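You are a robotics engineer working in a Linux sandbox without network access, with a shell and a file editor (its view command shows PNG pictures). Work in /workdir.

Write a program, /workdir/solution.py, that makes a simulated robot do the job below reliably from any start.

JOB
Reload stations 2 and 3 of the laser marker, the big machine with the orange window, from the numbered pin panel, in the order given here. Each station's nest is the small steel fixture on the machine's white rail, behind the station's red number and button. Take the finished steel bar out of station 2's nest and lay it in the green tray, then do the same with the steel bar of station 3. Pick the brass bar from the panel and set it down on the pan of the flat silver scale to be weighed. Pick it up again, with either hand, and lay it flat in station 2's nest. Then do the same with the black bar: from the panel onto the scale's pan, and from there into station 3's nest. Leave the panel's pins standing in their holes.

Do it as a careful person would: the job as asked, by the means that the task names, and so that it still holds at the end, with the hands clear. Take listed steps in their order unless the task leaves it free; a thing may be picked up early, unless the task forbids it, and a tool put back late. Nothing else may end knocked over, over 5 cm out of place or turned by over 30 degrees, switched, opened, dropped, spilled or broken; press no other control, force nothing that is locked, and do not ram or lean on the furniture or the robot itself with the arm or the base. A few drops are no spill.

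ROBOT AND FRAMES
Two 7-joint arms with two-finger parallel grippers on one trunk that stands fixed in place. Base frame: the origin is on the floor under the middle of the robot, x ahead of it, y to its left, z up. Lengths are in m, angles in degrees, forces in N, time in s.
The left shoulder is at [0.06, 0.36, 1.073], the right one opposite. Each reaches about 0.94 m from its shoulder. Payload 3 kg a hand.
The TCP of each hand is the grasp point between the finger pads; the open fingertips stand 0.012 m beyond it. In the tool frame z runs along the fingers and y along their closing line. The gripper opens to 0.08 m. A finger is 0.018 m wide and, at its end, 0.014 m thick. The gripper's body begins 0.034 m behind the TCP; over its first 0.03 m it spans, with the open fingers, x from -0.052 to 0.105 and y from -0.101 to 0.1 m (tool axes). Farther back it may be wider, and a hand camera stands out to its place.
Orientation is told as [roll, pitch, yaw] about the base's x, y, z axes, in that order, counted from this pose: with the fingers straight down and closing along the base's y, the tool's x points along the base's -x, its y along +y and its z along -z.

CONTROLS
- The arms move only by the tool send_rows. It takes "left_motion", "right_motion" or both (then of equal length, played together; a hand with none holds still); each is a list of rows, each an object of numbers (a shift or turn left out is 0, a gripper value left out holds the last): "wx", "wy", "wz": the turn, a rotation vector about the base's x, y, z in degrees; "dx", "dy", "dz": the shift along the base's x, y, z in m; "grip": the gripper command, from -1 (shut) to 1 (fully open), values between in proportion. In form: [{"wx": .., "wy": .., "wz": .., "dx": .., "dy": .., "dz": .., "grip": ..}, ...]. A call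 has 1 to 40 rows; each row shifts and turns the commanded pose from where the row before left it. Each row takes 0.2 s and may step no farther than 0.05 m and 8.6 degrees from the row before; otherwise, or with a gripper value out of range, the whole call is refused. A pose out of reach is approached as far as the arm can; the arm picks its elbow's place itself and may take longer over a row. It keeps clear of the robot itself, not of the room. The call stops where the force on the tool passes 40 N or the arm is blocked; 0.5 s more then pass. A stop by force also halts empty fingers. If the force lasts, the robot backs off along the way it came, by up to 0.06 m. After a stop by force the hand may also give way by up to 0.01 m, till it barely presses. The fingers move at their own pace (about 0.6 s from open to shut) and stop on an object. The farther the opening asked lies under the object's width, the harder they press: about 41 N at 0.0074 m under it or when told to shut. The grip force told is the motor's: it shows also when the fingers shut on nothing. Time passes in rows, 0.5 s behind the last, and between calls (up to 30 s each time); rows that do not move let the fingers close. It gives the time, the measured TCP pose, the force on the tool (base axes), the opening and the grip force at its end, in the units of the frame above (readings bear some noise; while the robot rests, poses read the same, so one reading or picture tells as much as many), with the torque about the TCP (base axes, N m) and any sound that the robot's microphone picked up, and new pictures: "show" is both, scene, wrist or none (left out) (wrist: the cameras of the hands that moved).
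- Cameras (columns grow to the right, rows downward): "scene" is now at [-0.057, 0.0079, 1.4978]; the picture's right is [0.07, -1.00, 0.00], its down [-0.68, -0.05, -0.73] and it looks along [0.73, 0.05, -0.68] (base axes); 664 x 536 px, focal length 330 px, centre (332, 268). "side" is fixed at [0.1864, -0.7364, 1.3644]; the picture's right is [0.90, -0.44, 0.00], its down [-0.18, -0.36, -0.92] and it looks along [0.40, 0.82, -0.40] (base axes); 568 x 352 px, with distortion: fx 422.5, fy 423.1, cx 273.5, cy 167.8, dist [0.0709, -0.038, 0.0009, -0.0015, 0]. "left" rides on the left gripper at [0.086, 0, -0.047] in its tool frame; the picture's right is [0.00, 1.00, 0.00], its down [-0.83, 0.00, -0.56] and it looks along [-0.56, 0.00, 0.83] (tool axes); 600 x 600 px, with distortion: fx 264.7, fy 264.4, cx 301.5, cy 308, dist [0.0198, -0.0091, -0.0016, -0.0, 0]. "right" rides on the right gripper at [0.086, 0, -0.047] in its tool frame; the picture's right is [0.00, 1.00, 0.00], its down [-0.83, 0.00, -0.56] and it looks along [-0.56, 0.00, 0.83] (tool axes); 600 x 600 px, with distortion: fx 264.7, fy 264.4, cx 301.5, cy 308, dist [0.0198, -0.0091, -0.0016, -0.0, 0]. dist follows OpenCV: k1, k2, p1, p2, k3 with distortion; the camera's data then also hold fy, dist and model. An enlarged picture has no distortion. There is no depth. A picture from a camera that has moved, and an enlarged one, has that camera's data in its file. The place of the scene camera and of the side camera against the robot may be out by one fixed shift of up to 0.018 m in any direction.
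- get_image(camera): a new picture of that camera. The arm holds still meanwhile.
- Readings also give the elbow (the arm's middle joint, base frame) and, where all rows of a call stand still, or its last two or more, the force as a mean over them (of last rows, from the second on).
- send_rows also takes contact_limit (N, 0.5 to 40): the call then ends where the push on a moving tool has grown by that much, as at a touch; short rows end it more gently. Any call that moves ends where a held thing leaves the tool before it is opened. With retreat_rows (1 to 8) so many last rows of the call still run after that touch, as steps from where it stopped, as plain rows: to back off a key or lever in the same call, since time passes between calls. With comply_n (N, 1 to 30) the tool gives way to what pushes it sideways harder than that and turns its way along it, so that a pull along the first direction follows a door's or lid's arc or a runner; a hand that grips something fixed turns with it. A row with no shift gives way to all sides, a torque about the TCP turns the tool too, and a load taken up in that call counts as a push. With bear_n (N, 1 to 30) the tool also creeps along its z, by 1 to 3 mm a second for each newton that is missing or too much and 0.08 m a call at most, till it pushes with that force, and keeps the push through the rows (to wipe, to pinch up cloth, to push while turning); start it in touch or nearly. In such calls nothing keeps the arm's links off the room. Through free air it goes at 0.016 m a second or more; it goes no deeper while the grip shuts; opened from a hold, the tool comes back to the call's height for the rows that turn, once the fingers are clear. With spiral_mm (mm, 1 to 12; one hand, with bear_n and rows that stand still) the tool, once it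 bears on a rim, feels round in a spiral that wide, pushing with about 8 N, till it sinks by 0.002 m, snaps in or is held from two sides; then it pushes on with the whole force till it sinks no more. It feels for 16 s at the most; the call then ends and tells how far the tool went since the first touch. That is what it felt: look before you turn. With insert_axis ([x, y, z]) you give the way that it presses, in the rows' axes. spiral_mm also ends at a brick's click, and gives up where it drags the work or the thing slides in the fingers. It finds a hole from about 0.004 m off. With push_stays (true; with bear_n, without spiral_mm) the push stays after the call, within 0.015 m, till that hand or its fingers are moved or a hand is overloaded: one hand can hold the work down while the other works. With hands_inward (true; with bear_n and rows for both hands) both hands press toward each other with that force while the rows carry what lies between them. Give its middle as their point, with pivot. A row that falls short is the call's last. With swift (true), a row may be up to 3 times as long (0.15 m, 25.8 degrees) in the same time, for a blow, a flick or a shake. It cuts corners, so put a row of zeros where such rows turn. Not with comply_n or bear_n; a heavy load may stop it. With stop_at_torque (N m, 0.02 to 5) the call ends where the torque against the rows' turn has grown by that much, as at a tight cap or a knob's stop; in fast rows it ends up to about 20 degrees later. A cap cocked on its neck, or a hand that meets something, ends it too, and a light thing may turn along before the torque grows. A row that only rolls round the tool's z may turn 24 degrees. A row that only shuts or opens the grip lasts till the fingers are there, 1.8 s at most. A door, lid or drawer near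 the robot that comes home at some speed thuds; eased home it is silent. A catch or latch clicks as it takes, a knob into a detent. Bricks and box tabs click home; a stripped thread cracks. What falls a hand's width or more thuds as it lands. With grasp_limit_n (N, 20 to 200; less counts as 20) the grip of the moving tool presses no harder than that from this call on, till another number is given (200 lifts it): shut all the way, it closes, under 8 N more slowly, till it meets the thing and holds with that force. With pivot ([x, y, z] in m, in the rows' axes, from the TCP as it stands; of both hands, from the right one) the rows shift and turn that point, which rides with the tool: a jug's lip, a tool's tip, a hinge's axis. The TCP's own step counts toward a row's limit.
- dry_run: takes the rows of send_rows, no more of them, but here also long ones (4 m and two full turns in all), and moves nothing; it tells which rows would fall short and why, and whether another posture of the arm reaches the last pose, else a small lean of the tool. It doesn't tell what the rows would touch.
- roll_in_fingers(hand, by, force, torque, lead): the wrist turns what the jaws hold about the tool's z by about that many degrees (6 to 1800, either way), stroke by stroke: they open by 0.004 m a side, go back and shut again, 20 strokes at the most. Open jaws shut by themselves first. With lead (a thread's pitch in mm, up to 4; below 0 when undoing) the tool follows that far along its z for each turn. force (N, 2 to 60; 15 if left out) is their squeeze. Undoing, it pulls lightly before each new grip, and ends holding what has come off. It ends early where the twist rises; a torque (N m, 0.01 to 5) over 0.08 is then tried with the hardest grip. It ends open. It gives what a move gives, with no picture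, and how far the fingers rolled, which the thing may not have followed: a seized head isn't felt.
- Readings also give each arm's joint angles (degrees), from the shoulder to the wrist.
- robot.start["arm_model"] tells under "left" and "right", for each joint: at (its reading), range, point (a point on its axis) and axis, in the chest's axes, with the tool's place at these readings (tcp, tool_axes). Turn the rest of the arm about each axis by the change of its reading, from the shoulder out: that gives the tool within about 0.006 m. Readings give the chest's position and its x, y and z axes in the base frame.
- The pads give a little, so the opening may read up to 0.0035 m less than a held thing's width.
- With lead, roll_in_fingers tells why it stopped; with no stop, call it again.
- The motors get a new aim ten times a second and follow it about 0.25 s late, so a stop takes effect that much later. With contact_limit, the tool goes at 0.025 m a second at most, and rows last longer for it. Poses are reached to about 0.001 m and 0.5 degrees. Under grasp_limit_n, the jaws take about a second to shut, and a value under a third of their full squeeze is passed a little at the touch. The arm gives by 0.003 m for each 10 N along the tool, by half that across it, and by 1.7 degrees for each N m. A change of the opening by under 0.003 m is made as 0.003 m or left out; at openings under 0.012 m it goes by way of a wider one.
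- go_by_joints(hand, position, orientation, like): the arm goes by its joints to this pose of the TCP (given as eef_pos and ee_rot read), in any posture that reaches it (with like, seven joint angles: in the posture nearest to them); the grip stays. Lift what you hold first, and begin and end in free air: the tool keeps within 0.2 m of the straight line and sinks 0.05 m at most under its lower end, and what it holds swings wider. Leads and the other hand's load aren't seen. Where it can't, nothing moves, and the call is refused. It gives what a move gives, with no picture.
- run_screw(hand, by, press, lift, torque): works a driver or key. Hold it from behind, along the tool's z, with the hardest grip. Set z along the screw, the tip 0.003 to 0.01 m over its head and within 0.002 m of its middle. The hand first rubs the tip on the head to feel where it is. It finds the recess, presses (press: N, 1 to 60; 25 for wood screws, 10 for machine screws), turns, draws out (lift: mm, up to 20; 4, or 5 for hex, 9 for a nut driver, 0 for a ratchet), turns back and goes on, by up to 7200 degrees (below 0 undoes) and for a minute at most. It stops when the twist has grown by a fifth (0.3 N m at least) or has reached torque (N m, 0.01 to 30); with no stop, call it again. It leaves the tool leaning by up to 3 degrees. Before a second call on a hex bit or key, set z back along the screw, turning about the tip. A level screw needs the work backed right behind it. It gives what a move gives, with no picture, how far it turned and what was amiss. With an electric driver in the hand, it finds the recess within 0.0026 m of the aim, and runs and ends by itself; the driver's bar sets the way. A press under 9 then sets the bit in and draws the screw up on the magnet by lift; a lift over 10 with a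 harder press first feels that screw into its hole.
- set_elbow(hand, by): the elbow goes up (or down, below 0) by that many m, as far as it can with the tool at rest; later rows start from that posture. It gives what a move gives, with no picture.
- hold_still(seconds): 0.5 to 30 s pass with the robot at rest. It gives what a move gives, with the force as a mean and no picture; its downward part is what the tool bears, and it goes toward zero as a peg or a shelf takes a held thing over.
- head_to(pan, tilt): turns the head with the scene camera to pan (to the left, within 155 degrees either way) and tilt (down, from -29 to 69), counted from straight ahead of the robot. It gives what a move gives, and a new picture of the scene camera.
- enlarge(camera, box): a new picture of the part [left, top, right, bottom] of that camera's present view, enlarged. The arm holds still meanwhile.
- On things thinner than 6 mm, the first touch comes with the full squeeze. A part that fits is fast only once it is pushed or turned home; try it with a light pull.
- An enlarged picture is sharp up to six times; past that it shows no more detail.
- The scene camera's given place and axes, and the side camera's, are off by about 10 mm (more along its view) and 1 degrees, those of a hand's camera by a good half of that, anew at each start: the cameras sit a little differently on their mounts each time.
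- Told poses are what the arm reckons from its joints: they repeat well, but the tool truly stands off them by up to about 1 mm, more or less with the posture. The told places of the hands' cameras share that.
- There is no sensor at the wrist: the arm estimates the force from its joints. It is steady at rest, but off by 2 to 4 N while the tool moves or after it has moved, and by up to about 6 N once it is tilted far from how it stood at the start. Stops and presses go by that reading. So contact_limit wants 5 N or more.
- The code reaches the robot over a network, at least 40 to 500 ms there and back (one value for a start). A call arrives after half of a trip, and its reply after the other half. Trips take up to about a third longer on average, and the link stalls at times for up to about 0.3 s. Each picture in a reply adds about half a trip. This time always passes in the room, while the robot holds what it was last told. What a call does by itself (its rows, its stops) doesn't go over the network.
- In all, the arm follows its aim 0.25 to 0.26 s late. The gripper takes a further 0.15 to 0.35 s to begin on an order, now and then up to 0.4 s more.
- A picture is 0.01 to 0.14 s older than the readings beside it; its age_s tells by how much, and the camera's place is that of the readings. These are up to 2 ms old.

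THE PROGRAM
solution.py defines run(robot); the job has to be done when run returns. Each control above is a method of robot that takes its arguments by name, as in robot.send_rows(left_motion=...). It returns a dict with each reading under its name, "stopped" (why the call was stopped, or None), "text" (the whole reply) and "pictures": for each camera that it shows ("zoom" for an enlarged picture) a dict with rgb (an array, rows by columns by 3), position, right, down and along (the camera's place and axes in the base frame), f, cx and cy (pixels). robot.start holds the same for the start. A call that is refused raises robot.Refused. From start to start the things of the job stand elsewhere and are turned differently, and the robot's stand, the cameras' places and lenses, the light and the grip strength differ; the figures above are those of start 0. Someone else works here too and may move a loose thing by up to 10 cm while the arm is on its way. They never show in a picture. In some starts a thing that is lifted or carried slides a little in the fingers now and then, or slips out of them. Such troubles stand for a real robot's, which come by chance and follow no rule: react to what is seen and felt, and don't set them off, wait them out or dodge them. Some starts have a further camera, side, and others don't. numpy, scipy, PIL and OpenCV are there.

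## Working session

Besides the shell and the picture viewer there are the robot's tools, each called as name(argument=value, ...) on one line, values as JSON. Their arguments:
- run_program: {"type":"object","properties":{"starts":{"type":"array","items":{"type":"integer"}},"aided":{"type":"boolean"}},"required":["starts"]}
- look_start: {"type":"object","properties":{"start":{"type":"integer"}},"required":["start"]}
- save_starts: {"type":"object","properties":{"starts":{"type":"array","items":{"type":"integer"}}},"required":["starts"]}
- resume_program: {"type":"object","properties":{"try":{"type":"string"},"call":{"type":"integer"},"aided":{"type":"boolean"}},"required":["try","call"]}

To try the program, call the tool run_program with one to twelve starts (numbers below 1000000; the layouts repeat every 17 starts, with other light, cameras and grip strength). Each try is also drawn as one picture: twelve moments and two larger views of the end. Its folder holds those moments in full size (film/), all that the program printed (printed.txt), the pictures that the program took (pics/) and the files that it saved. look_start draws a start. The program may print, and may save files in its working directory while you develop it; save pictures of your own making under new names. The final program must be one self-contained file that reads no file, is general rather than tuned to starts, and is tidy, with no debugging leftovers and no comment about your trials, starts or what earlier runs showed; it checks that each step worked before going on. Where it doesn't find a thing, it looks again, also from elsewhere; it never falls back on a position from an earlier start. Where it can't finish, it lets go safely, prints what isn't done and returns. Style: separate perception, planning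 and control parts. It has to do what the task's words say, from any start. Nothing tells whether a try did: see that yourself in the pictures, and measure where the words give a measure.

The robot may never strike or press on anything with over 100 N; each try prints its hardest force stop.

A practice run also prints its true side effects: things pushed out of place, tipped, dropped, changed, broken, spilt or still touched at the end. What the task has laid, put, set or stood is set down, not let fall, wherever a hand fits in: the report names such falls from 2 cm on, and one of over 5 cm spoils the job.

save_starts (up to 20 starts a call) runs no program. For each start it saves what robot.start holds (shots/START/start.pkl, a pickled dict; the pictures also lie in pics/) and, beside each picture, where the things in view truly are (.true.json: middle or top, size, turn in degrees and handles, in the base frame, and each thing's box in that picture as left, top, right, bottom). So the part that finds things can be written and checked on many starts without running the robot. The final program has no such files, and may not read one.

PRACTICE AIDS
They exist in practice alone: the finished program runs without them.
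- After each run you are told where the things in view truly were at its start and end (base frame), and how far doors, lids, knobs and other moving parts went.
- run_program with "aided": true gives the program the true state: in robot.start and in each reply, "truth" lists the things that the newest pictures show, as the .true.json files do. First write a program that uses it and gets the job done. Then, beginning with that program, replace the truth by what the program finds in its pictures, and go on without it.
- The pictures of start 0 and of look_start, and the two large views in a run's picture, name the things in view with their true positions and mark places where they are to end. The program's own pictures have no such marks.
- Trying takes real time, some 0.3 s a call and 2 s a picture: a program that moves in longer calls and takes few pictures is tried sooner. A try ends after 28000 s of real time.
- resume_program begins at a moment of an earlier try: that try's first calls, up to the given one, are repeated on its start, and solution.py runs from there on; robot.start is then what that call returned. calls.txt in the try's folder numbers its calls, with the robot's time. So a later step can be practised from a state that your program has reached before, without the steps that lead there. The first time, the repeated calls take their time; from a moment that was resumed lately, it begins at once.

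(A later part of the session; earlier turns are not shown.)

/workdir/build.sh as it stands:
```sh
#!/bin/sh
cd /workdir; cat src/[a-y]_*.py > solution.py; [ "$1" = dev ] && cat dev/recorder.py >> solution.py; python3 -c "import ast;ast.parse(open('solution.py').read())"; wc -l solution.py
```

View /workdir/runs/023_start53/film.png

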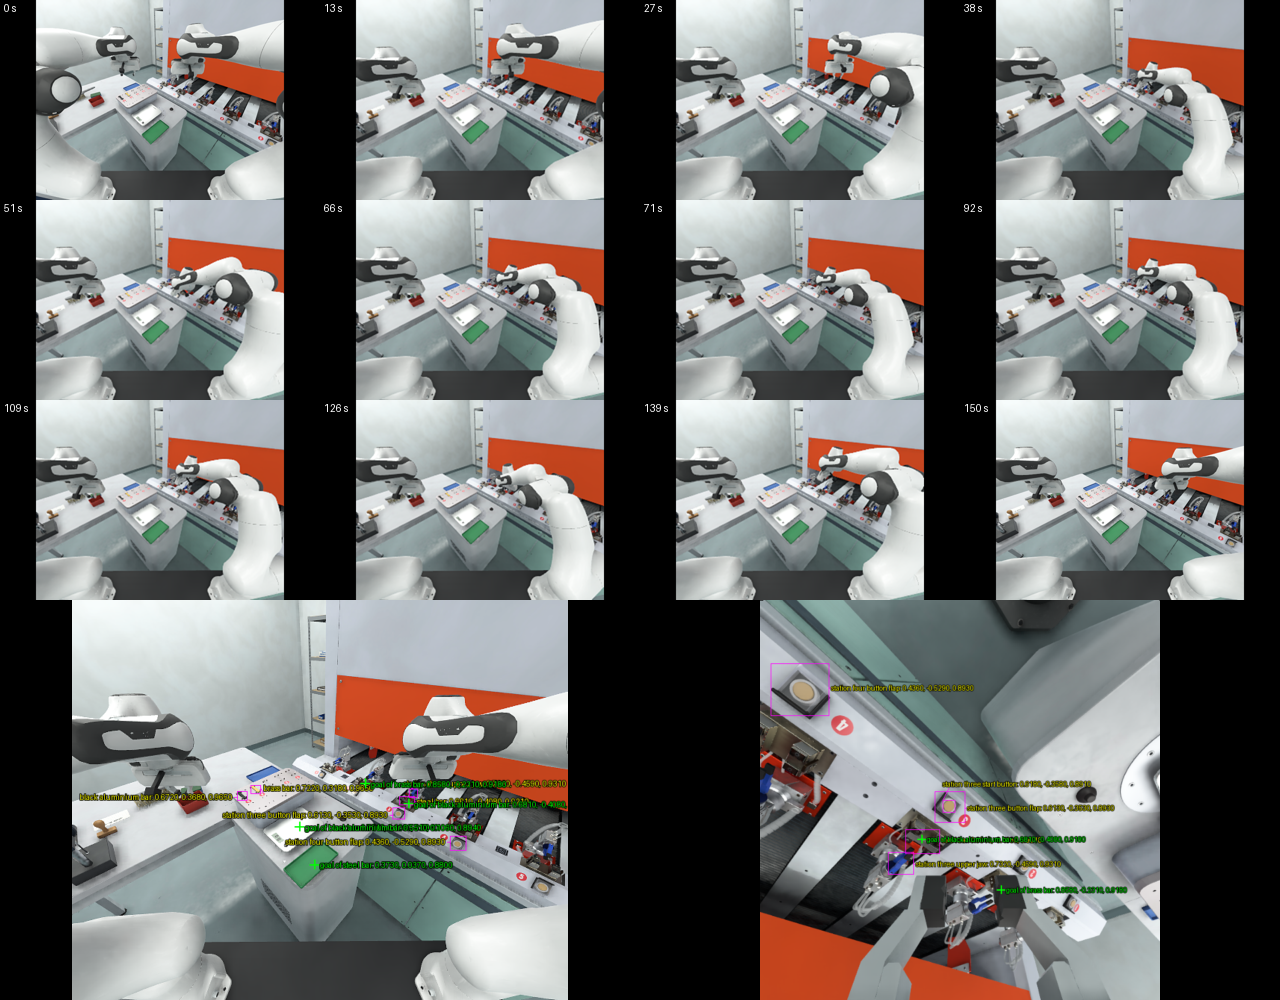

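View /workdir/runs/023_start60/film.png

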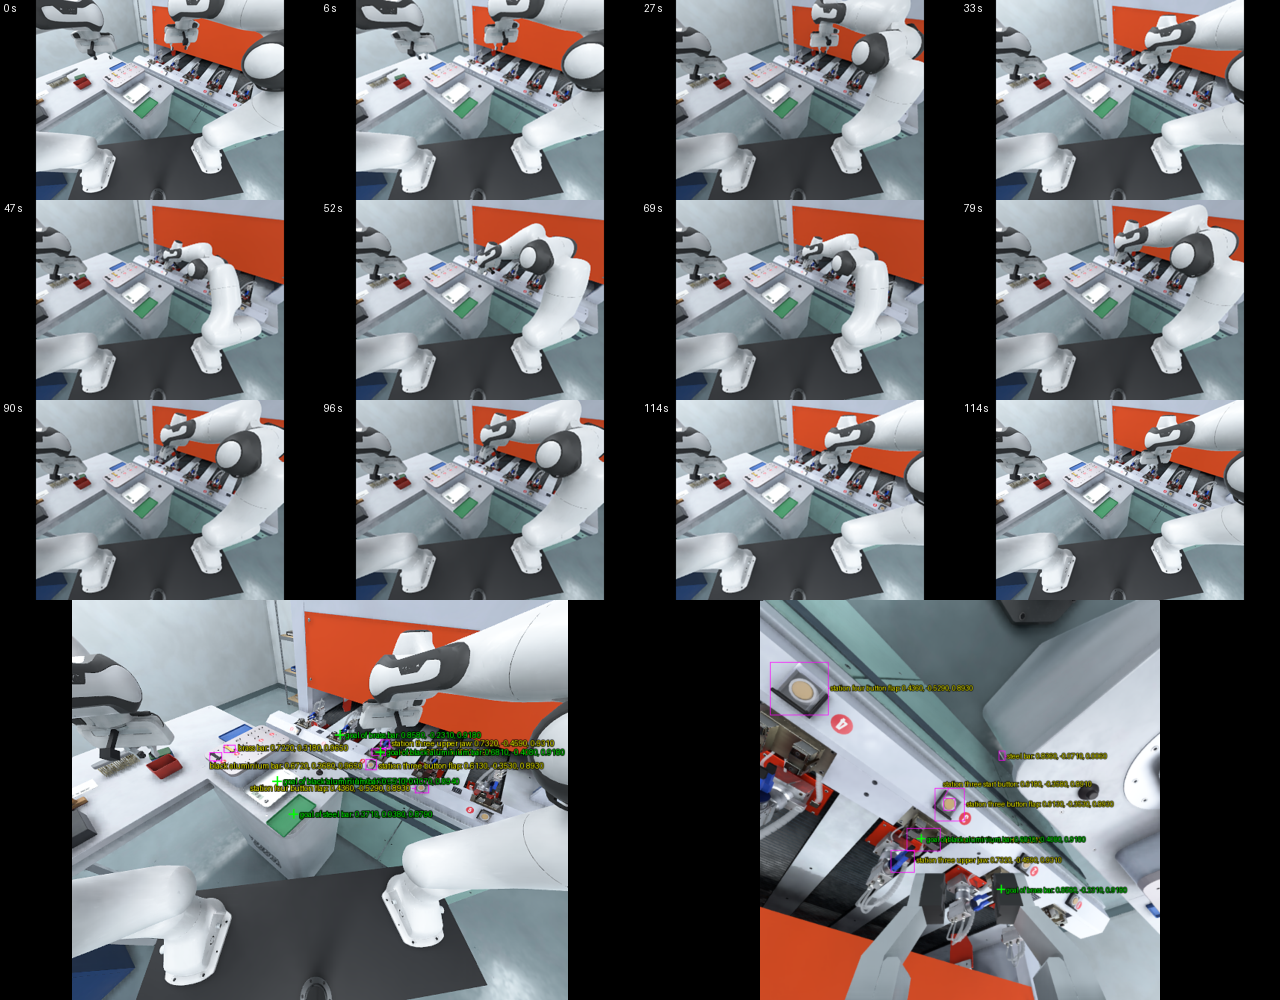

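```bash
cd /workdir; cp solution.py /tmp/final_v1.py; ./build.sh dev; cat dev/recorder.py | head -150
```

```text
1466 solution.py


# ---- development recorder ----
import pickle, time, traceback, builtins
np.set_printoptions(precision=1,suppress=True,linewidth=200)
_f=open('trace.txt','w'); LOG=[]; CALLS=[]; S=dict(clock=0,depth=0,truth=[],calls=0,job=None,seen={})
def log(*a): builtins.print('%6.1f %3d'%(S['clock'],S['calls']),' '*S['depth'],*a,file=_f,flush=True)
def _fmt(x):
    if isinstance(x,list): return _fmt(x[0]) if x else 'None'
    if isinstance(x,np.ndarray) and x.shape==(4,4): return '(%.1f %.1f %.1f h%.1f)'%(*(x[:3,3]*1e3),heading_of(x))
    if isinstance(x,Fit): return '%s s%.2f n%d'%(_fmt(x.pose),x.support,x.seen)
    if isinstance(x,Bar): return x.metal+_fmt(x.pose)
    if isinstance(x,Arm): return x.side
    if isinstance(x,(int,float,str,bool,np.bool_,type(None))): return str(round(x,4) if isinstance(x,float) else x)
    return ''
def _vs(pose,names):
    c=[t for t in S['truth'] if any(n in t['name'] for n in names) and 'button' not in t['name'] and 'marked' not in t['name'] and t['name']!='parts scale']
    if not c or pose is None: return ''
    pos=lambda t:np.array(t.get('centre',t.get('top')))+([0,0,.003] if 'nest' in t['name'] else 0)
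    t=min(c,key=lambda t:distance(pos(t),pose[:3,3]))
    return 'ERR %s %.1f tilt %s'%((pose[:3,3]-pos(t))@turn(z=45)*1e3,(heading_of(pose)-t['yaw']+45)%90-45,t.get('tilt'))
class Rec:
    def __init__(s,r): s.r=r; s.start=r.start; s.Refused=r.Refused
    def __getattr__(s,n):
        def f(**k):
            o=getattr(s.r,n)(**k); S['calls']+=1; S['clock']=o.get('clock',S['clock'])
            if o.get('truth'):
                S['truth']=o['truth']
                for t in o['truth']:
                    if t['name'] in('done tray','parts scale pan','brass bar','black aluminium bar'):
                        p=np.array(t.get('centre',t.get('top'))); q=S['seen'].get(t['name'],p); S['seen'][t['name']]=p
                        if distance(p,q)>(.0015 if 'bar' not in t['name'] else .01) and ('bar' not in t['name'] or abs(p[2]-q[2])<.003 and p[2]<.9): log('MOVED',t['name'],(p-q)@turn(z=45)*1e3,t['yaw'])
            if o.get('stopped') and 'as was asked' not in o['stopped']: log('STOP',o['stopped'][:80])
            for l in o['text'].split('\n'):
                if 'heard' in l: log('HEARD',l[:80])
            return o
        return f
def _wrap(owner,name,after=None,enter=False):
    fn=owner[name] if isinstance(owner,dict) else getattr(owner,name,None)
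    if fn is None: return
    def g(*a,**k):
        args=' '.join(_fmt(x) for x in a).strip()+(' '+_vs(a[2].pose,[' bar']) if name=='grasp' else '')
        if enter: log('>',name,args); S['depth']+=1
        t0=time.process_time()
        try: r=fn(*a,**k)
        except Exception as e:
            if enter: S['depth']-=1
            log('!',name,repr(e)); raise
        if enter: S['depth']-=1; return r
        if a and isinstance(a[0],View): CALLS.append((name,a[0].n,[('EDGE' if y is ON_EDGE else 'FLAT' if y is FLAT else y) for y in a[1:]],{x:y for x,y in k.items() if x!='possible'},[f.pose for f in r[:1]] if isinstance(r,list) else r))
        log('-',name,'' if after else args,'=',_fmt(r),after(r,*a) if after else '','cpu%.0f'%(time.process_time()-t0) if time.process_time()-t0>3 else ''); return r
    if isinstance(owner,dict): owner[name]=g
    else: setattr(owner,name,g)
_G=globals(); _p=lambda r:r.pose if isinstance(r,Fit) else r
_wrap(_G,'find_nest',lambda r,v,*a:'#%d '%v.n+_vs(r,['nest']))
_wrap(_G,'find_tray',lambda r,v,*a:'#%d '%v.n+_vs(r,['done tray']))
_wrap(_G,'find_scale',lambda r,v,*a:'#%d '%v.n+_vs(r,['scale pan']))
_wrap(_G,'find_bars',lambda r,v,*a:'#%d %s r%g l%.3f '%(v.n,'E'*(a[1] is ON_EDGE),a[3],a[4])+_vs(r[0].pose if r else None,[' bar']))
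_wrap(_G,'find_held_bar',lambda r,v,m,g:'#%d p%.1f shift %s '%(v.n,np.degrees(r[2,0]),(r-g)[:3,3]@turn(z=45)*1e3)+_vs(r,[' bar']))
_wrap(Arm,'feel_to',lambda r,a,d:'%s tips %.1f'%(_fmt(a.tool),tip_height(a.tool)*1e3))
_wrap(Arm,'come_down',lambda r,a,p,h:'miss %s %.2f goal %s'%(((a.tool-p)[:3,3]-h[-1]*UP)@turn(z=45)*1e3,angle_between(a.tool,p),_fmt(p)))
_wrap(Scout,'least_lean')
for n in [n for n in vars(Job) if n.split('_')[0] in('survey','unload','weigh','reload','pick','put','finish','grasp') and n!='put_on']: _wrap(Job,n,enter=True)
_look=Arm.look
def look(s,*a,**k):
    v=_look(s,*a,**k); v.n=len(LOG)
    LOG.append(dict(png=cv2.imencode('.png',v.raw,[cv2.IMWRITE_PNG_COMPRESSION,1])[1],f=v.focal,c=v.centre+.5,tool=s.tool,mount=s.mount,open=s.opening,load=s.load,side=s.side,truth=S['truth'],clock=S['clock'])); return v
Arm.look=look
_run=run
def run(robot):
    try: _run(Rec(robot))
    except Exception: log(traceback.format_exc()); builtins.print('CRASH')
    finally: log('END'); pickle.dump(LOG,open('views.pkl','wb')); pickle.dump(CALLS,open('finds.pkl','wb'))
```

run_program(starts=[53,60], aided=true)

```text
start 53: the program ran to its end; ended at 262 s after 224 calls; force stops 0; side effects: none; picture: runs/024_start53/film.png
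truly, at the start (base frame, m): steel bar middle [0.858, -0.231, 0.921], turned 135.0 degrees; done tray top [0.373, 0.037, 0.88], turned 135.0 degrees; steel bar middle [0.681, -0.408, 0.921], turned 135.0 degrees; brass bar middle [0.722, 0.318, 0.965], turned 135.0 degrees; parts scale pan top [0.551, 0.106, 0.894], turned -135.0 degrees; station two nest top [0.858, -0.231, 0.918], turned 135.0 degrees; black aluminium bar middle [0.672, 0.368, 0.965], turned 135.0 degrees; station three nest top [0.681, -0.408, 0.918], turned 135.0 degrees; locating pin middle [0.696, 0.307, 0.963], turned 135.0 degrees; locating pin middle [0.711, 0.292, 0.963], turned 135.0 degrees; locating pin middle [0.661, 0.342, 0.963], turned 135.0 degrees; locating pin middle [0.747, 0.256, 0.963], turned 135.0 degrees; locating pin middle [0.646, 0.357, 0.963], turned 135.0 degrees; locating pin middle [0.762, 0.241, 0.963], turned 135.0 degrees; locating pin middle [0.733, 0.344, 0.963], turned 135.0 degrees; locating pin middle [0.748, 0.329, 0.963], turned 135.0 degrees
truly, at the end (base frame, m): steel bar middle [0.35, 0.061, 0.883], turned 139.0 degrees; done tray top [0.373, 0.037, 0.88], turned 135.0 degrees; steel bar middle [0.4, 0.011, 0.883], turned 137.0 degrees; brass bar middle [0.858, -0.232, 0.921], turned 135.0 degrees; parts scale pan top [0.551, 0.106, 0.894], turned -135.0 degrees; station two nest top [0.858, -0.231, 0.918], turned 135.0 degrees; black aluminium bar middle [0.681, -0.408, 0.921], turned 135.0 degrees; station three nest top [0.681, -0.408, 0.918], turned 135.0 degrees; station three button flap middle [0.613, -0.353, 0.893], turned to -0.0 degrees (shut 0.0, open 115.0); station three start button middle [0.618, -0.358, 0.891], slid to -0.0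 (shut 0.0, open 0.004); locating pin middle [0.646, 0.357, 0.963], turned 135.0 degrees; locating pin middle [0.661, 0.342, 0.963], turned 135.0 degrees; locating pin middle [0.683, 0.394, 0.963], turned 135.0 degrees; locating pin middle [0.698, 0.379, 0.963], turned 135.0 degrees; station three upper jaw middle [0.732, -0.459, 0.931], slid to -0.0 (shut 0.0, open 0.004); station four button flap middle [0.436, -0.529, 0.893], turned to -0.0 degrees (shut 0.0, open 115.0)
truly, parts that move: station three button flap turns from 0 (shut) to 115 (open) degrees: -0 at the start, -0 to -0 on the way, -0 at the end; station three start button slides from 0 (shut) to 4 (open) mm: -0 at the start, -0 to -0 on the way, -0 at the end; station three upper jaw slides from 0 (shut) to 4 (open) mm: -0 at the start, -0 to -0 on the way, -0 at the end; station four button flap turns from 0 (shut) to 115 (open) degrees: -0 at the start, -0 to -0 on the way, -0 at the end; station two upper jaw slides from 0 (shut) to 4 (open) mm: -0 at the start, -0 to -0 on the way, -0 at the end; station two lower jaw slides from 0 (shut) to 4 (open) mm: -0 at the start, -0 to -0 on the way, -0 at the end; station two start button slides from 0 (shut) to 4 (open) mm: -0 at the start, -0 to -0 on the way, -0 at the end; station two button flap turns from 0 (shut) to 115 (open) degrees: -0 at the start, -0 to -0 on the way, -0 at the end

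start 60: the program ran to its end; ended at 279 s after 228 calls; force stops 0; side effects: none; picture: runs/024_start60/film.png
truly, at the start (base frame, m): steel bar middle [0.858, -0.231, 0.921], turned 135.0 degrees; done tray top [0.371, 0.038, 0.879], turned 135.0 degrees; steel bar middle [0.681, -0.408, 0.921], turned 135.0 degrees; brass bar middle [0.722, 0.318, 0.965], turned 135.0 degrees; parts scale pan top [0.551, 0.107, 0.894], turned -135.0 degrees; station two nest top [0.858, -0.231, 0.918], turned 135.0 degrees; black aluminium bar middle [0.672, 0.368, 0.965], turned 135.0 degrees; station three nest top [0.681, -0.408, 0.918], turned 135.0 degrees; locating pin middle [0.646, 0.357, 0.963], turned 135.0 degrees; locating pin middle [0.661, 0.342, 0.963], turned 135.0 degrees; locating pin middle [0.696, 0.307, 0.963], turned 135.0 degrees; locating pin middle [0.711, 0.292, 0.963], turned 135.0 degrees; locating pin middle [0.683, 0.394, 0.963], turned 135.0 degrees; locating pin middle [0.698, 0.379, 0.963], turned 135.0 degrees; locating pin middle [0.747, 0.256, 0.963], turned 135.0 degrees; locating pin middle [0.733, 0.344, 0.963], turned 135.0 degrees
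truly, at the end (base frame, m): steel bar middle [0.348, 0.064, 0.882], turned 135.0 degrees; done tray top [0.371, 0.038, 0.879], turned 135.0 degrees; steel bar middle [0.396, 0.013, 0.882], turned 135.0 degrees; brass bar middle [0.857, -0.231, 0.921], turned 135.0 degrees; parts scale pan top [0.551, 0.107, 0.894], turned -135.0 degrees; station two nest top [0.858, -0.231, 0.918], turned 135.0 degrees; black aluminium bar middle [0.682, -0.408, 0.921], turned 135.0 degrees; station three nest top [0.681, -0.408, 0.918], turned 135.0 degrees; station three button flap middle [0.613, -0.353, 0.893], turned to -0.0 degrees (shut 0.0, open 115.0); station three start button middle [0.618, -0.358, 0.891], slid to -0.0 (shut 0.0, open 0.004); locating pin middle [0.646, 0.357, 0.963], turned 135.0 degrees; locating pin middle [0.661, 0.342, 0.963], turned 135.0 degrees; locating pin middle [0.683, 0.394, 0.963], turned 135.0 degrees; locating pin middle [0.698, 0.379, 0.963], turned 135.0 degrees; station three upper jaw middle [0.732, -0.459, 0.931], slid to -0.0 (shut 0.0, open 0.004); station four button flap middle [0.436, -0.529, 0.893], turned to -0.0 degrees (shut 0.0, open 115.0)
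truly, parts that move: station three button flap turns from 0 (shut) to 115 (open) degrees: -0 at the start, -0 to -0 on the way, -0 at the end; station three start button slides from 0 (shut) to 4 (open) mm: -0 at the start, -0 to -0 on the way, -0 at the end; station three upper jaw slides from 0 (shut) to 4 (open) mm: -0 at the start, -0 to -0 on the way, -0 at the end; station four button flap turns from 0 (shut) to 115 (open) degrees: -0 at the start, -0 to -0 on the way, -0 at the end; station two upper jaw slides from 0 (shut) to 4 (open) mm: -0 at the start, -0 to -0 on the way, -0 at the end; station two lower jaw slides from 0 (shut) to 4 (open) mm: -0 at the start, -0 to -0 on the way, -0 at the end; station two start button slides from 0 (shut) to 4 (open) mm: -0 at the start, -0 to -0 on the way, -0 at the end; station two button flap turns from 0 (shut) to 115 (open) degrees: -0 at the start, -0 to -0 on the way, -0 at the end
```

```bash
cd /workdir; python3 - <<'EOF'
from PIL import Image
def sheet(run,names,out):
    ims=[Image.open(f'runs/{run}/pics/{n}_zoom.png').convert('RGB').resize((480,480)) for n in names]
    W=Image.new('RGB',(480*3,480*((len(ims)+2)//3)))
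    for i,im in enumerate(ims): W.paste(im,(480*(i%3),480*(i//3)))
    W.save(out)
sheet('023_start53',['053','066','071','091','096','101'],'pics/a53.png')
sheet('023_start60',['049','062','067','072','078','083'],'pics/a60.png')
EOF
grep -c . runs/024_start53/trace.txt; grep -E "STOP|HEARD|!" runs/024_start53/trace.txt runs/024_start60/trace.txt
```

```text
89
```

View /workdir/pics/a53.png

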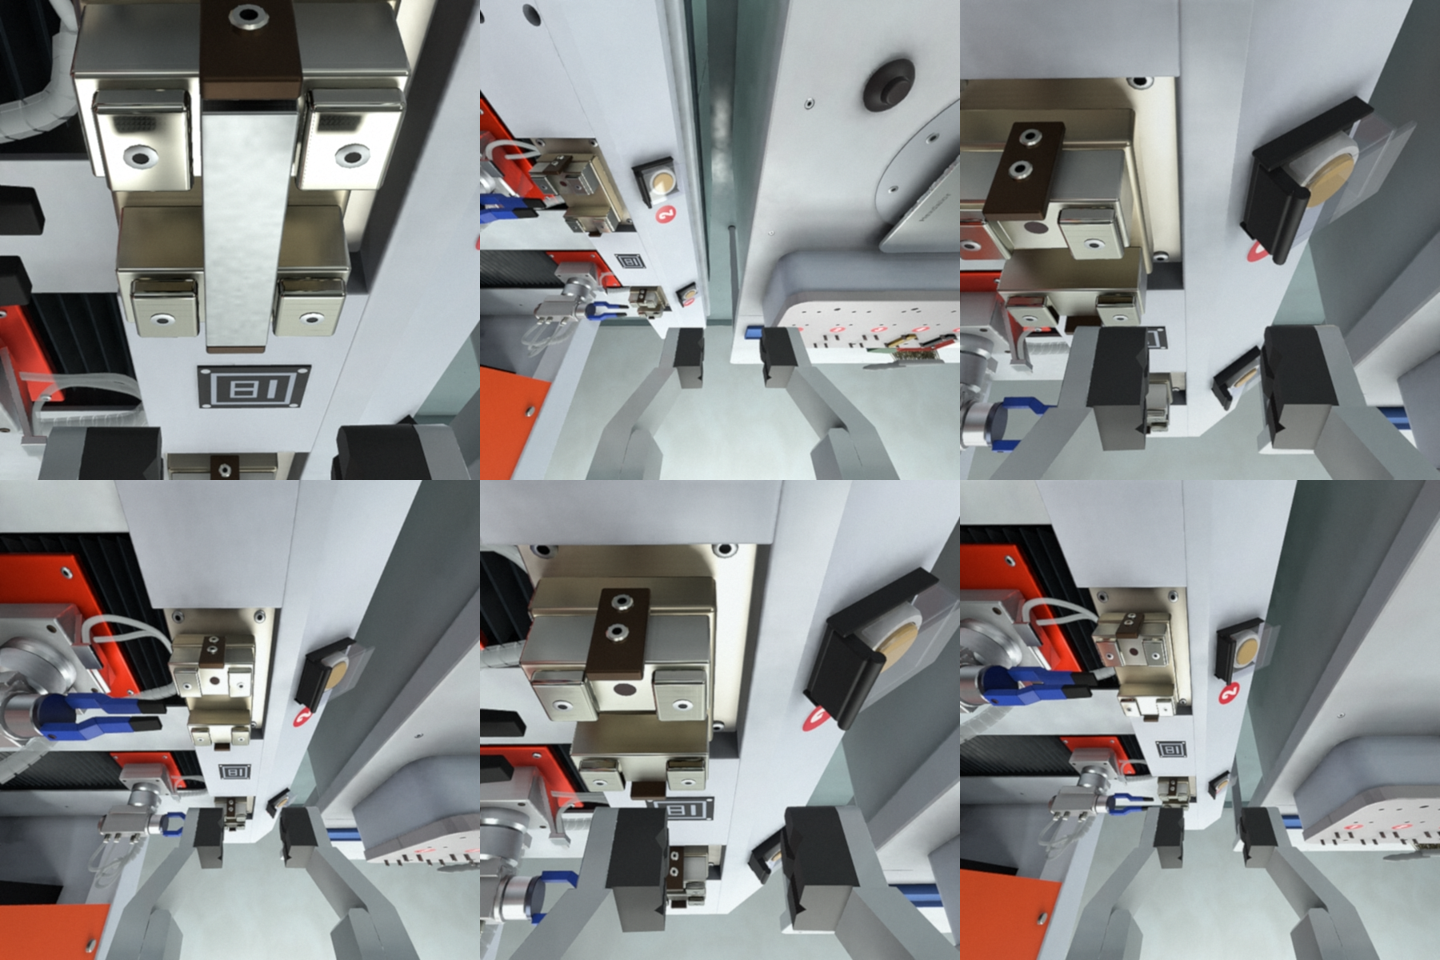

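View /workdir/pics/a60.png

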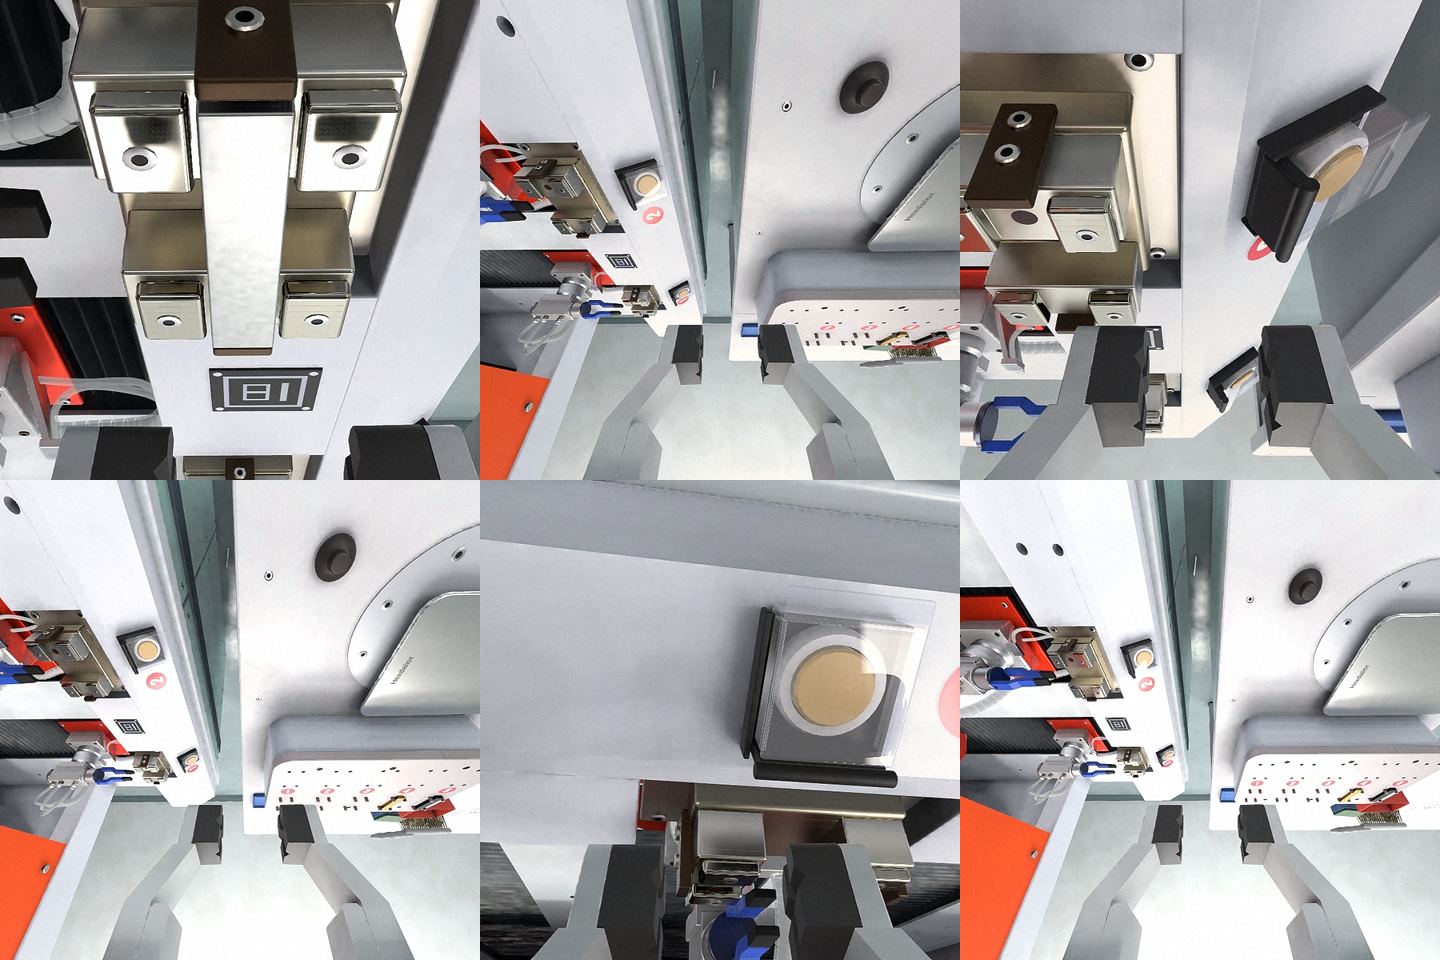

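```bash
cd /workdir; for f in runs/*/trace.txt; do if grep -q "left the tool\|Slipped" $f; then d=$(dirname $f); inj=$(grep -c "inject" $d/solution.py); echo "== $f inj=$inj"; grep -E -B4 -A1 "! .*Slipped" $f | grep -E "feel_to|> put|STOP|> pick" | cut -c1-130; fi; done 2>/dev/null | head -120; cat dev/inject.py | head -40
```

```text
== runs/007_start1/trace.txt inj=0
== runs/007_start15/trace.txt inj=0
== runs/011_start1/trace.txt inj=0
  46.2  55    - feel_to  = False (858.4 -230.4 925.2 h-135.1) tips 911.2 
  47.5  57   > put_in_tray right steel(858.2 -231.0 920.6 h45.3)
  49.9  60    STOP stopped in row 1 (right hand): the held thing left the tool; the commanded pose 
  49.9  60   > pick right steel(853.6 -228.4 963.7 h45.4) 16
== runs/012_start24/trace.txt inj=0
  45.8  47   > put_in_tray right steel(823.1 -195.6 920.9 h44.8)
  49.3  50    STOP stopped in row 5 (right hand): the held thing left the tool; the commanded pose 
  49.3  50   > pick right steel(698.4 -127.7 963.7 h44.4) 8
== runs/013_start6/trace.txt inj=0
== runs/014_start24/trace.txt inj=0
 126.5 106     - feel_to  = True (687.0 352.4 975.5 h-135.0) tips 963.5 
 127.8 107   > put_on_scale left brass(686.8 352.0 965.8 h44.8)
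 129.7 110    STOP stopped in row 1 (left hand): the held thing left the tool; the commanded pose i
 129.7 110   > pick left brass(681.5 345.0 1001.8 h44.8) 0
== runs/016_start0/trace.txt inj=0
  46.4  49     - feel_to  = False (858.1 -230.1 923.0 h-135.2) tips 909.0 
  47.8  50   > put_in_tray right steel(857.6 -230.2 919.5 h45.2)
  55.3  54   > pick right steel(331.5 75.1 961.9 h45.0) 16
 109.7  95     - feel_to  = False (680.7 -407.4 923.7 h-134.9) tips 911.7 
 111.0  96   > put_in_tray right steel(680.5 -407.6 919.7 h44.7)
 114.1  99   > pick right steel(680.0 -407.9 961.5 h44.6) 0
 192.4 152     - feel_to  = True (722.4 317.1 974.7 h-135.1) tips 962.7 
 193.7 153   > put_on_scale left brass(722.4 317.5 964.4 h44.9)
 198.1 157   > pick left brass(630.0 220.0 999.9 h45.0) 0
 259.1 202     - feel_to  = True (538.2 120.8 908.3 h-134.4) tips 894.3 
 260.5 203   > put_in_nest right brass(537.7 121.1 896.3 h45.5)
 267.1 207   > pick right brass(872.2 -216.0 952.8 h44.7) 16
 314.0 236     - feel_to  = True (671.1 367.2 974.9 h-134.8) tips 962.9 
 315.3 237   > put_on_scale left black(671.2 367.9 965.0 h45.1)
 318.4 240   > pick left black(671.0 368.2 999.6 h45.1) 0
 379.8 283     - feel_to  = True (535.4 120.9 906.3 h-134.6) tips 894.3 
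 380.9 284   > put_in_nest right black(535.9 120.9 896.2 h45.2)
 384.0 287   > pick right black(536.6 120.6 955.5 h44.8) 0
== runs/016_start10/trace.txt inj=0
  45.5  46     - feel_to  = False (822.8 -195.7 923.6 h-134.7) tips 910.5 
  46.8  47   > put_in_tray right steel(822.4 -196.0 920.5 h44.5)
  49.8  50   > pick right steel(822.1 -195.8 963.1 h44.5) 8
 123.6 101     - feel_to  = False (645.7 -372.4 925.0 h-135.1) tips 913.0 
 124.8 102   > put_in_tray right steel(645.4 -373.1 920.8 h44.9)
 131.7 106   > pick right steel(356.7 54.7 962.6 h45.2) 0
 201.0 156     - feel_to  = True (687.0 352.4 974.6 h-135.4) tips 962.6 
 202.3 157   > put_on_scale left brass(686.8 352.8 964.9 h44.8)
 206.4 161   > pick left brass(620.5 276.1 999.0 h44.9) 0
 306.7 228     - feel_to  = True (492.0 228.0 906.8 h-134.3) tips 893.6 
 308.3 229   > put_in_nest right brass(491.8 228.5 896.0 h135.7)
 308.3 229    > put_on_scale right brass(491.8 228.5 896.0 h135.7) -0.02
 310.8 232   > pick right brass(492.9 229.4 955.6 h-44.3) 8
 373.1 268     - feel_to  = True (636.5 403.6 974.7 h-134.9) tips 962.7 
 375.1 269   > put_on_scale left black(636.2 403.6 964.5 h45.1)
 379.7 273   > pick left black(552.8 232.8 999.0 h45.1) 0
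== runs/016_start12/trace.txt inj=0
  47.0  49     - feel_to  = False (857.1 -159.7 923.7 h-134.8) tips 909.7 
  48.2  50   > put_in_tray right steel(857.8 -160.4 919.9 h44.9)
  54.5  54   > pick right steel(467.5 59.8 960.9 h44.8) 16
  73.9  69     - feel_to  = True (511.9 31.4 891.1 h144.2) tips 877.1 
  75.2  70   > put_in_tray right steel(511.7 31.1 876.7 h-35.4)
  77.0  72    STOP stopped in row 4 (right hand): the held thing left the tool; the commanded pose 
  77.0  72   > pick right steel(511.2 30.8 953.6 h-35.4) 16
 133.5 113     - feel_to  = False (680.9 -337.5 924.0 h-134.8) tips 912.0 
 134.8 114   > put_in_tray right steel(680.8 -337.1 920.9 h45.0)
 139.2 118   > pick right steel(643.9 -281.6 962.3 h44.8) 0
 220.4 171     - feel_to  = True (721.5 388.6 974.6 h-135.3) tips 962.6 
 221.7 172   > put_on_scale left brass(721.8 388.4 964.7 h44.9)
 226.4 176   > pick left brass(595.4 228.1 1000.4 h44.8) 0
 484.6 324     - feel_to  = True (545.4 182.7 908.5 h-134.5) tips 894.5 
 485.7 325   > put_in_nest right brass(545.7 183.0 896.3 h45.2)
 488.7 328   > pick right brass(545.4 183.1 954.2 h45.1) 16
 549.4 374     - feel_to  = True (672.2 438.9 974.8 h-135.3) tips 962.8 
 550.7 375   > put_on_scale left black(671.6 439.0 964.4 h45.0)
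 555.5 379   > pick left black(592.7 261.3 1000.3 h45.4) 0
 617.0 425     - feel_to  = True (554.7 172.5 907.0 h-134.9) tips 895.0 
 618.3 426   > put_in_nest right black(555.0 172.3 897.3 h45.2)
 624.8 430   > pick right black(685.1 -289.9 956.2 h45.4) 0
== runs/016_start16/trace.txt inj=0
  41.1  50     - feel_to  = False (822.2 -195.4 925.1 h-135.3) tips 912.0 
  42.3  51   > put_in_tray right steel(821.7 -195.3 921.0 h44.9)
  46.1  55   > pick right steel(760.3 -168.7 963.1 h44.9) 8
 197.4 166     - feel_to  = False (646.5 -372.3 924.3 h-135.1) tips 912.3 
 198.6 167   > put_in_tray right steel(646.3 -371.9 920.6 h44.5)
 203.3 171   > pick right steel(591.1 -286.6 962.3 h44.8) 0
 425.6 299     - feel_to  = True (686.1 353.4 974.7 h-134.7) tips 962.7 
 427.0 300   > put_on_scale left brass(686.3 353.3 964.6 h45.1)
 429.6 303   > pick left brass(686.6 354.1 1000.3 h45.0) 0
 502.8 353     - feel_to  = True (590.0 48.1 907.7 h-136.3) tips 894.6 
 504.1 354   > put_in_nest right brass(589.6 48.4 896.6 h44.1)
 506.8 357   > pick right brass(589.7 48.6 955.8 h44.3) 8
 562.5 404     - feel_to  = True (635.7 403.4 974.7 h-134.9) tips 962.7 
 563.7 405   > put_on_scale left black(635.6 403.5 964.6 h45.0)
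 566.2 408   > pick left black(635.7 403.6 1000.7 h45.0) 0
 622.6 452     - feel_to  = True (599.5 39.7 906.6 h-136.8) tips 894.6 
 623.9 453   > put_in_nest right black(599.5 39.9 896.5 h43.4)
 629.8 457   > pick right black(660.8 -357.2 957.2 h45.1) 0
== runs/016_start4/trace.txt inj=0
  44.7  51     - feel_to  = False (822.7 -195.4 924.3 h-135.2) tips 911.2 
  45.9  52   > put_in_tray right steel(822.4 -195.7 920.7 h44.4)
  49.8  56   > pick right steel(761.2 -169.8 962.3 h44.7) 8
 108.4  99     - feel_to  = False (646.1 -372.0 924.7 h-135.0) tips 912.7 
 109.6 100   > put_in_tray right steel(645.9 -372.2 920.2 h44.5)
 113.5 104   > pick right steel(609.6 -314.5 961.8 h44.5) 0
 290.1 202     - feel_to  = True (686.2 353.5 975.0 h-134.7) tips 963.0 
 291.3 203   > put_on_scale left brass(686.6 353.4 965.3 h45.2)
 293.9 206   > pick left brass(686.6 353.3 1000.6 h45.2) 0
 355.1 250     - feel_to  = True (600.7 40.4 907.5 h-135.7) tips 894.4 
 356.1 251   > put_in_nest right brass(599.8 40.2 896.3 h44.7)
 360.1 255   > pick right brass(670.4 -26.4 955.1 h44.7) 8
 455.7 335     - feel_to  = True (637.1 403.7 975.2 h-135.3) tips 963.2 
 457.0 336   > put_on_scale left black(636.4 403.9 965.1 h45.0)
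 462.1 340   > pick left black(609.6 138.0 1000.9 h44.6) 0
 519.8 386     - feel_to  = True (600.1 38.9 906.7 h-135.5) tips 894.6 
 521.0 387   > put_in_nest right black(600.0 38.8 896.9 h44.7)
 527.0 391   > pick right black(659.5 -358.6 955.6 h44.9) 0
== runs/016_start7/trace.txt inj=0
  62.4  51     - feel_to  = False (823.1 -195.9 925.5 h-135.0) tips 912.4 
  64.0  52   > put_in_tray right steel(822.4 -196.2 921.7 h45.3)
  71.1  56   > pick right steel(491.6 -10.1 963.9 h45.0) 8
 163.6 115     - feel_to  = False (646.1 -372.1 924.8 h-134.9) tips 912.7 
 165.2 116   > put_in_tray right steel(645.9 -372.3 921.0 h44.5)


# ---- development only: lets go of bars on the way, to practise recovery ----
RNG=None; PLAN={}
_send=Arm.send
def send(s,rows,**limits):
    job=S['job']
    if s.load is not None and not limits and len(rows)>1 and PLAN.get('left',0)>0:
        step=np.array([rows[0].get(k,0) for k in('dx','dy','dz')]); N=job.scout.nests[2]; ok=[]
        for k in range(len(rows)):
            p=place_of(s.tool)+step*(k+1.2); v=place_of(inverse(N)@make_pose(p))[1]
            near=v<.075
            if (near or v>.25) and p[2]>height_of(N)+.015: ok+=[k]*(PLAN['near'] if near else 1)
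        if ok and (RNG.random()<.3 or abs(step[2])<.002):
            k=RNG.choice(ok); PLAN['left']-=1; load,s.load=s.load,None
            roll=RNG.uniform(-8,8)*(RNG.random()<.6); ax=(s.tool@load)[:3,0]*roll
            new=[dict(r) for r in rows[:k+2]]; new[max(k-1,0)]['grip']=min(1,2*(s.opening+.016)/.08-1)
            new[0].update({n:new[0].get(n,0)+a*.7 for n,a in zip(('wx','wy','wz'),ax)})
            if np.linalg.norm([new[0][n] for n in('wx','wy','wz')])>8.5: new[0].update(wx=0,wy=0,wz=0)
            _send(s,new+[{}]); _send(s,[{'grip':-1}]); s.aim=s.tool; log('INJECT',_fmt(s.tool)); raise Slipped(s.tool@load)
    return _send(s,rows,**limits)
Arm.send=send
_transfer=Job.transfer
def transfer(s,arm,bar,lean,put):
    global RNG
    if RNG is None: RNG=np.random.default_rng(int(abs(place_of(s.right.mount)[0])*1e9)%2**31)
    S['job']=s; PLAN.update(left=1,near=RNG.choice([1,6]))
    return _transfer(s,arm,bar,lean,put)
Job.transfer=transfer
def _run(robot):
    job=Job(robot)
    for name,step in job.steps():
        try: step()
        except Trouble as e:
            builtins.print('FAILED',name,':',e); log('! FAILED',name,e)
            if name.startswith('find'): break
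            PLAN['left']=0
            for arm in job.arms.values():
                arm.rest()
            if 'station' in name and 'steel' in name and e: continue
```

```bash
cd /workdir; ./build.sh; cmp solution.py /tmp/final_v1.py && echo same
```

```text
1393 solution.py
same
```

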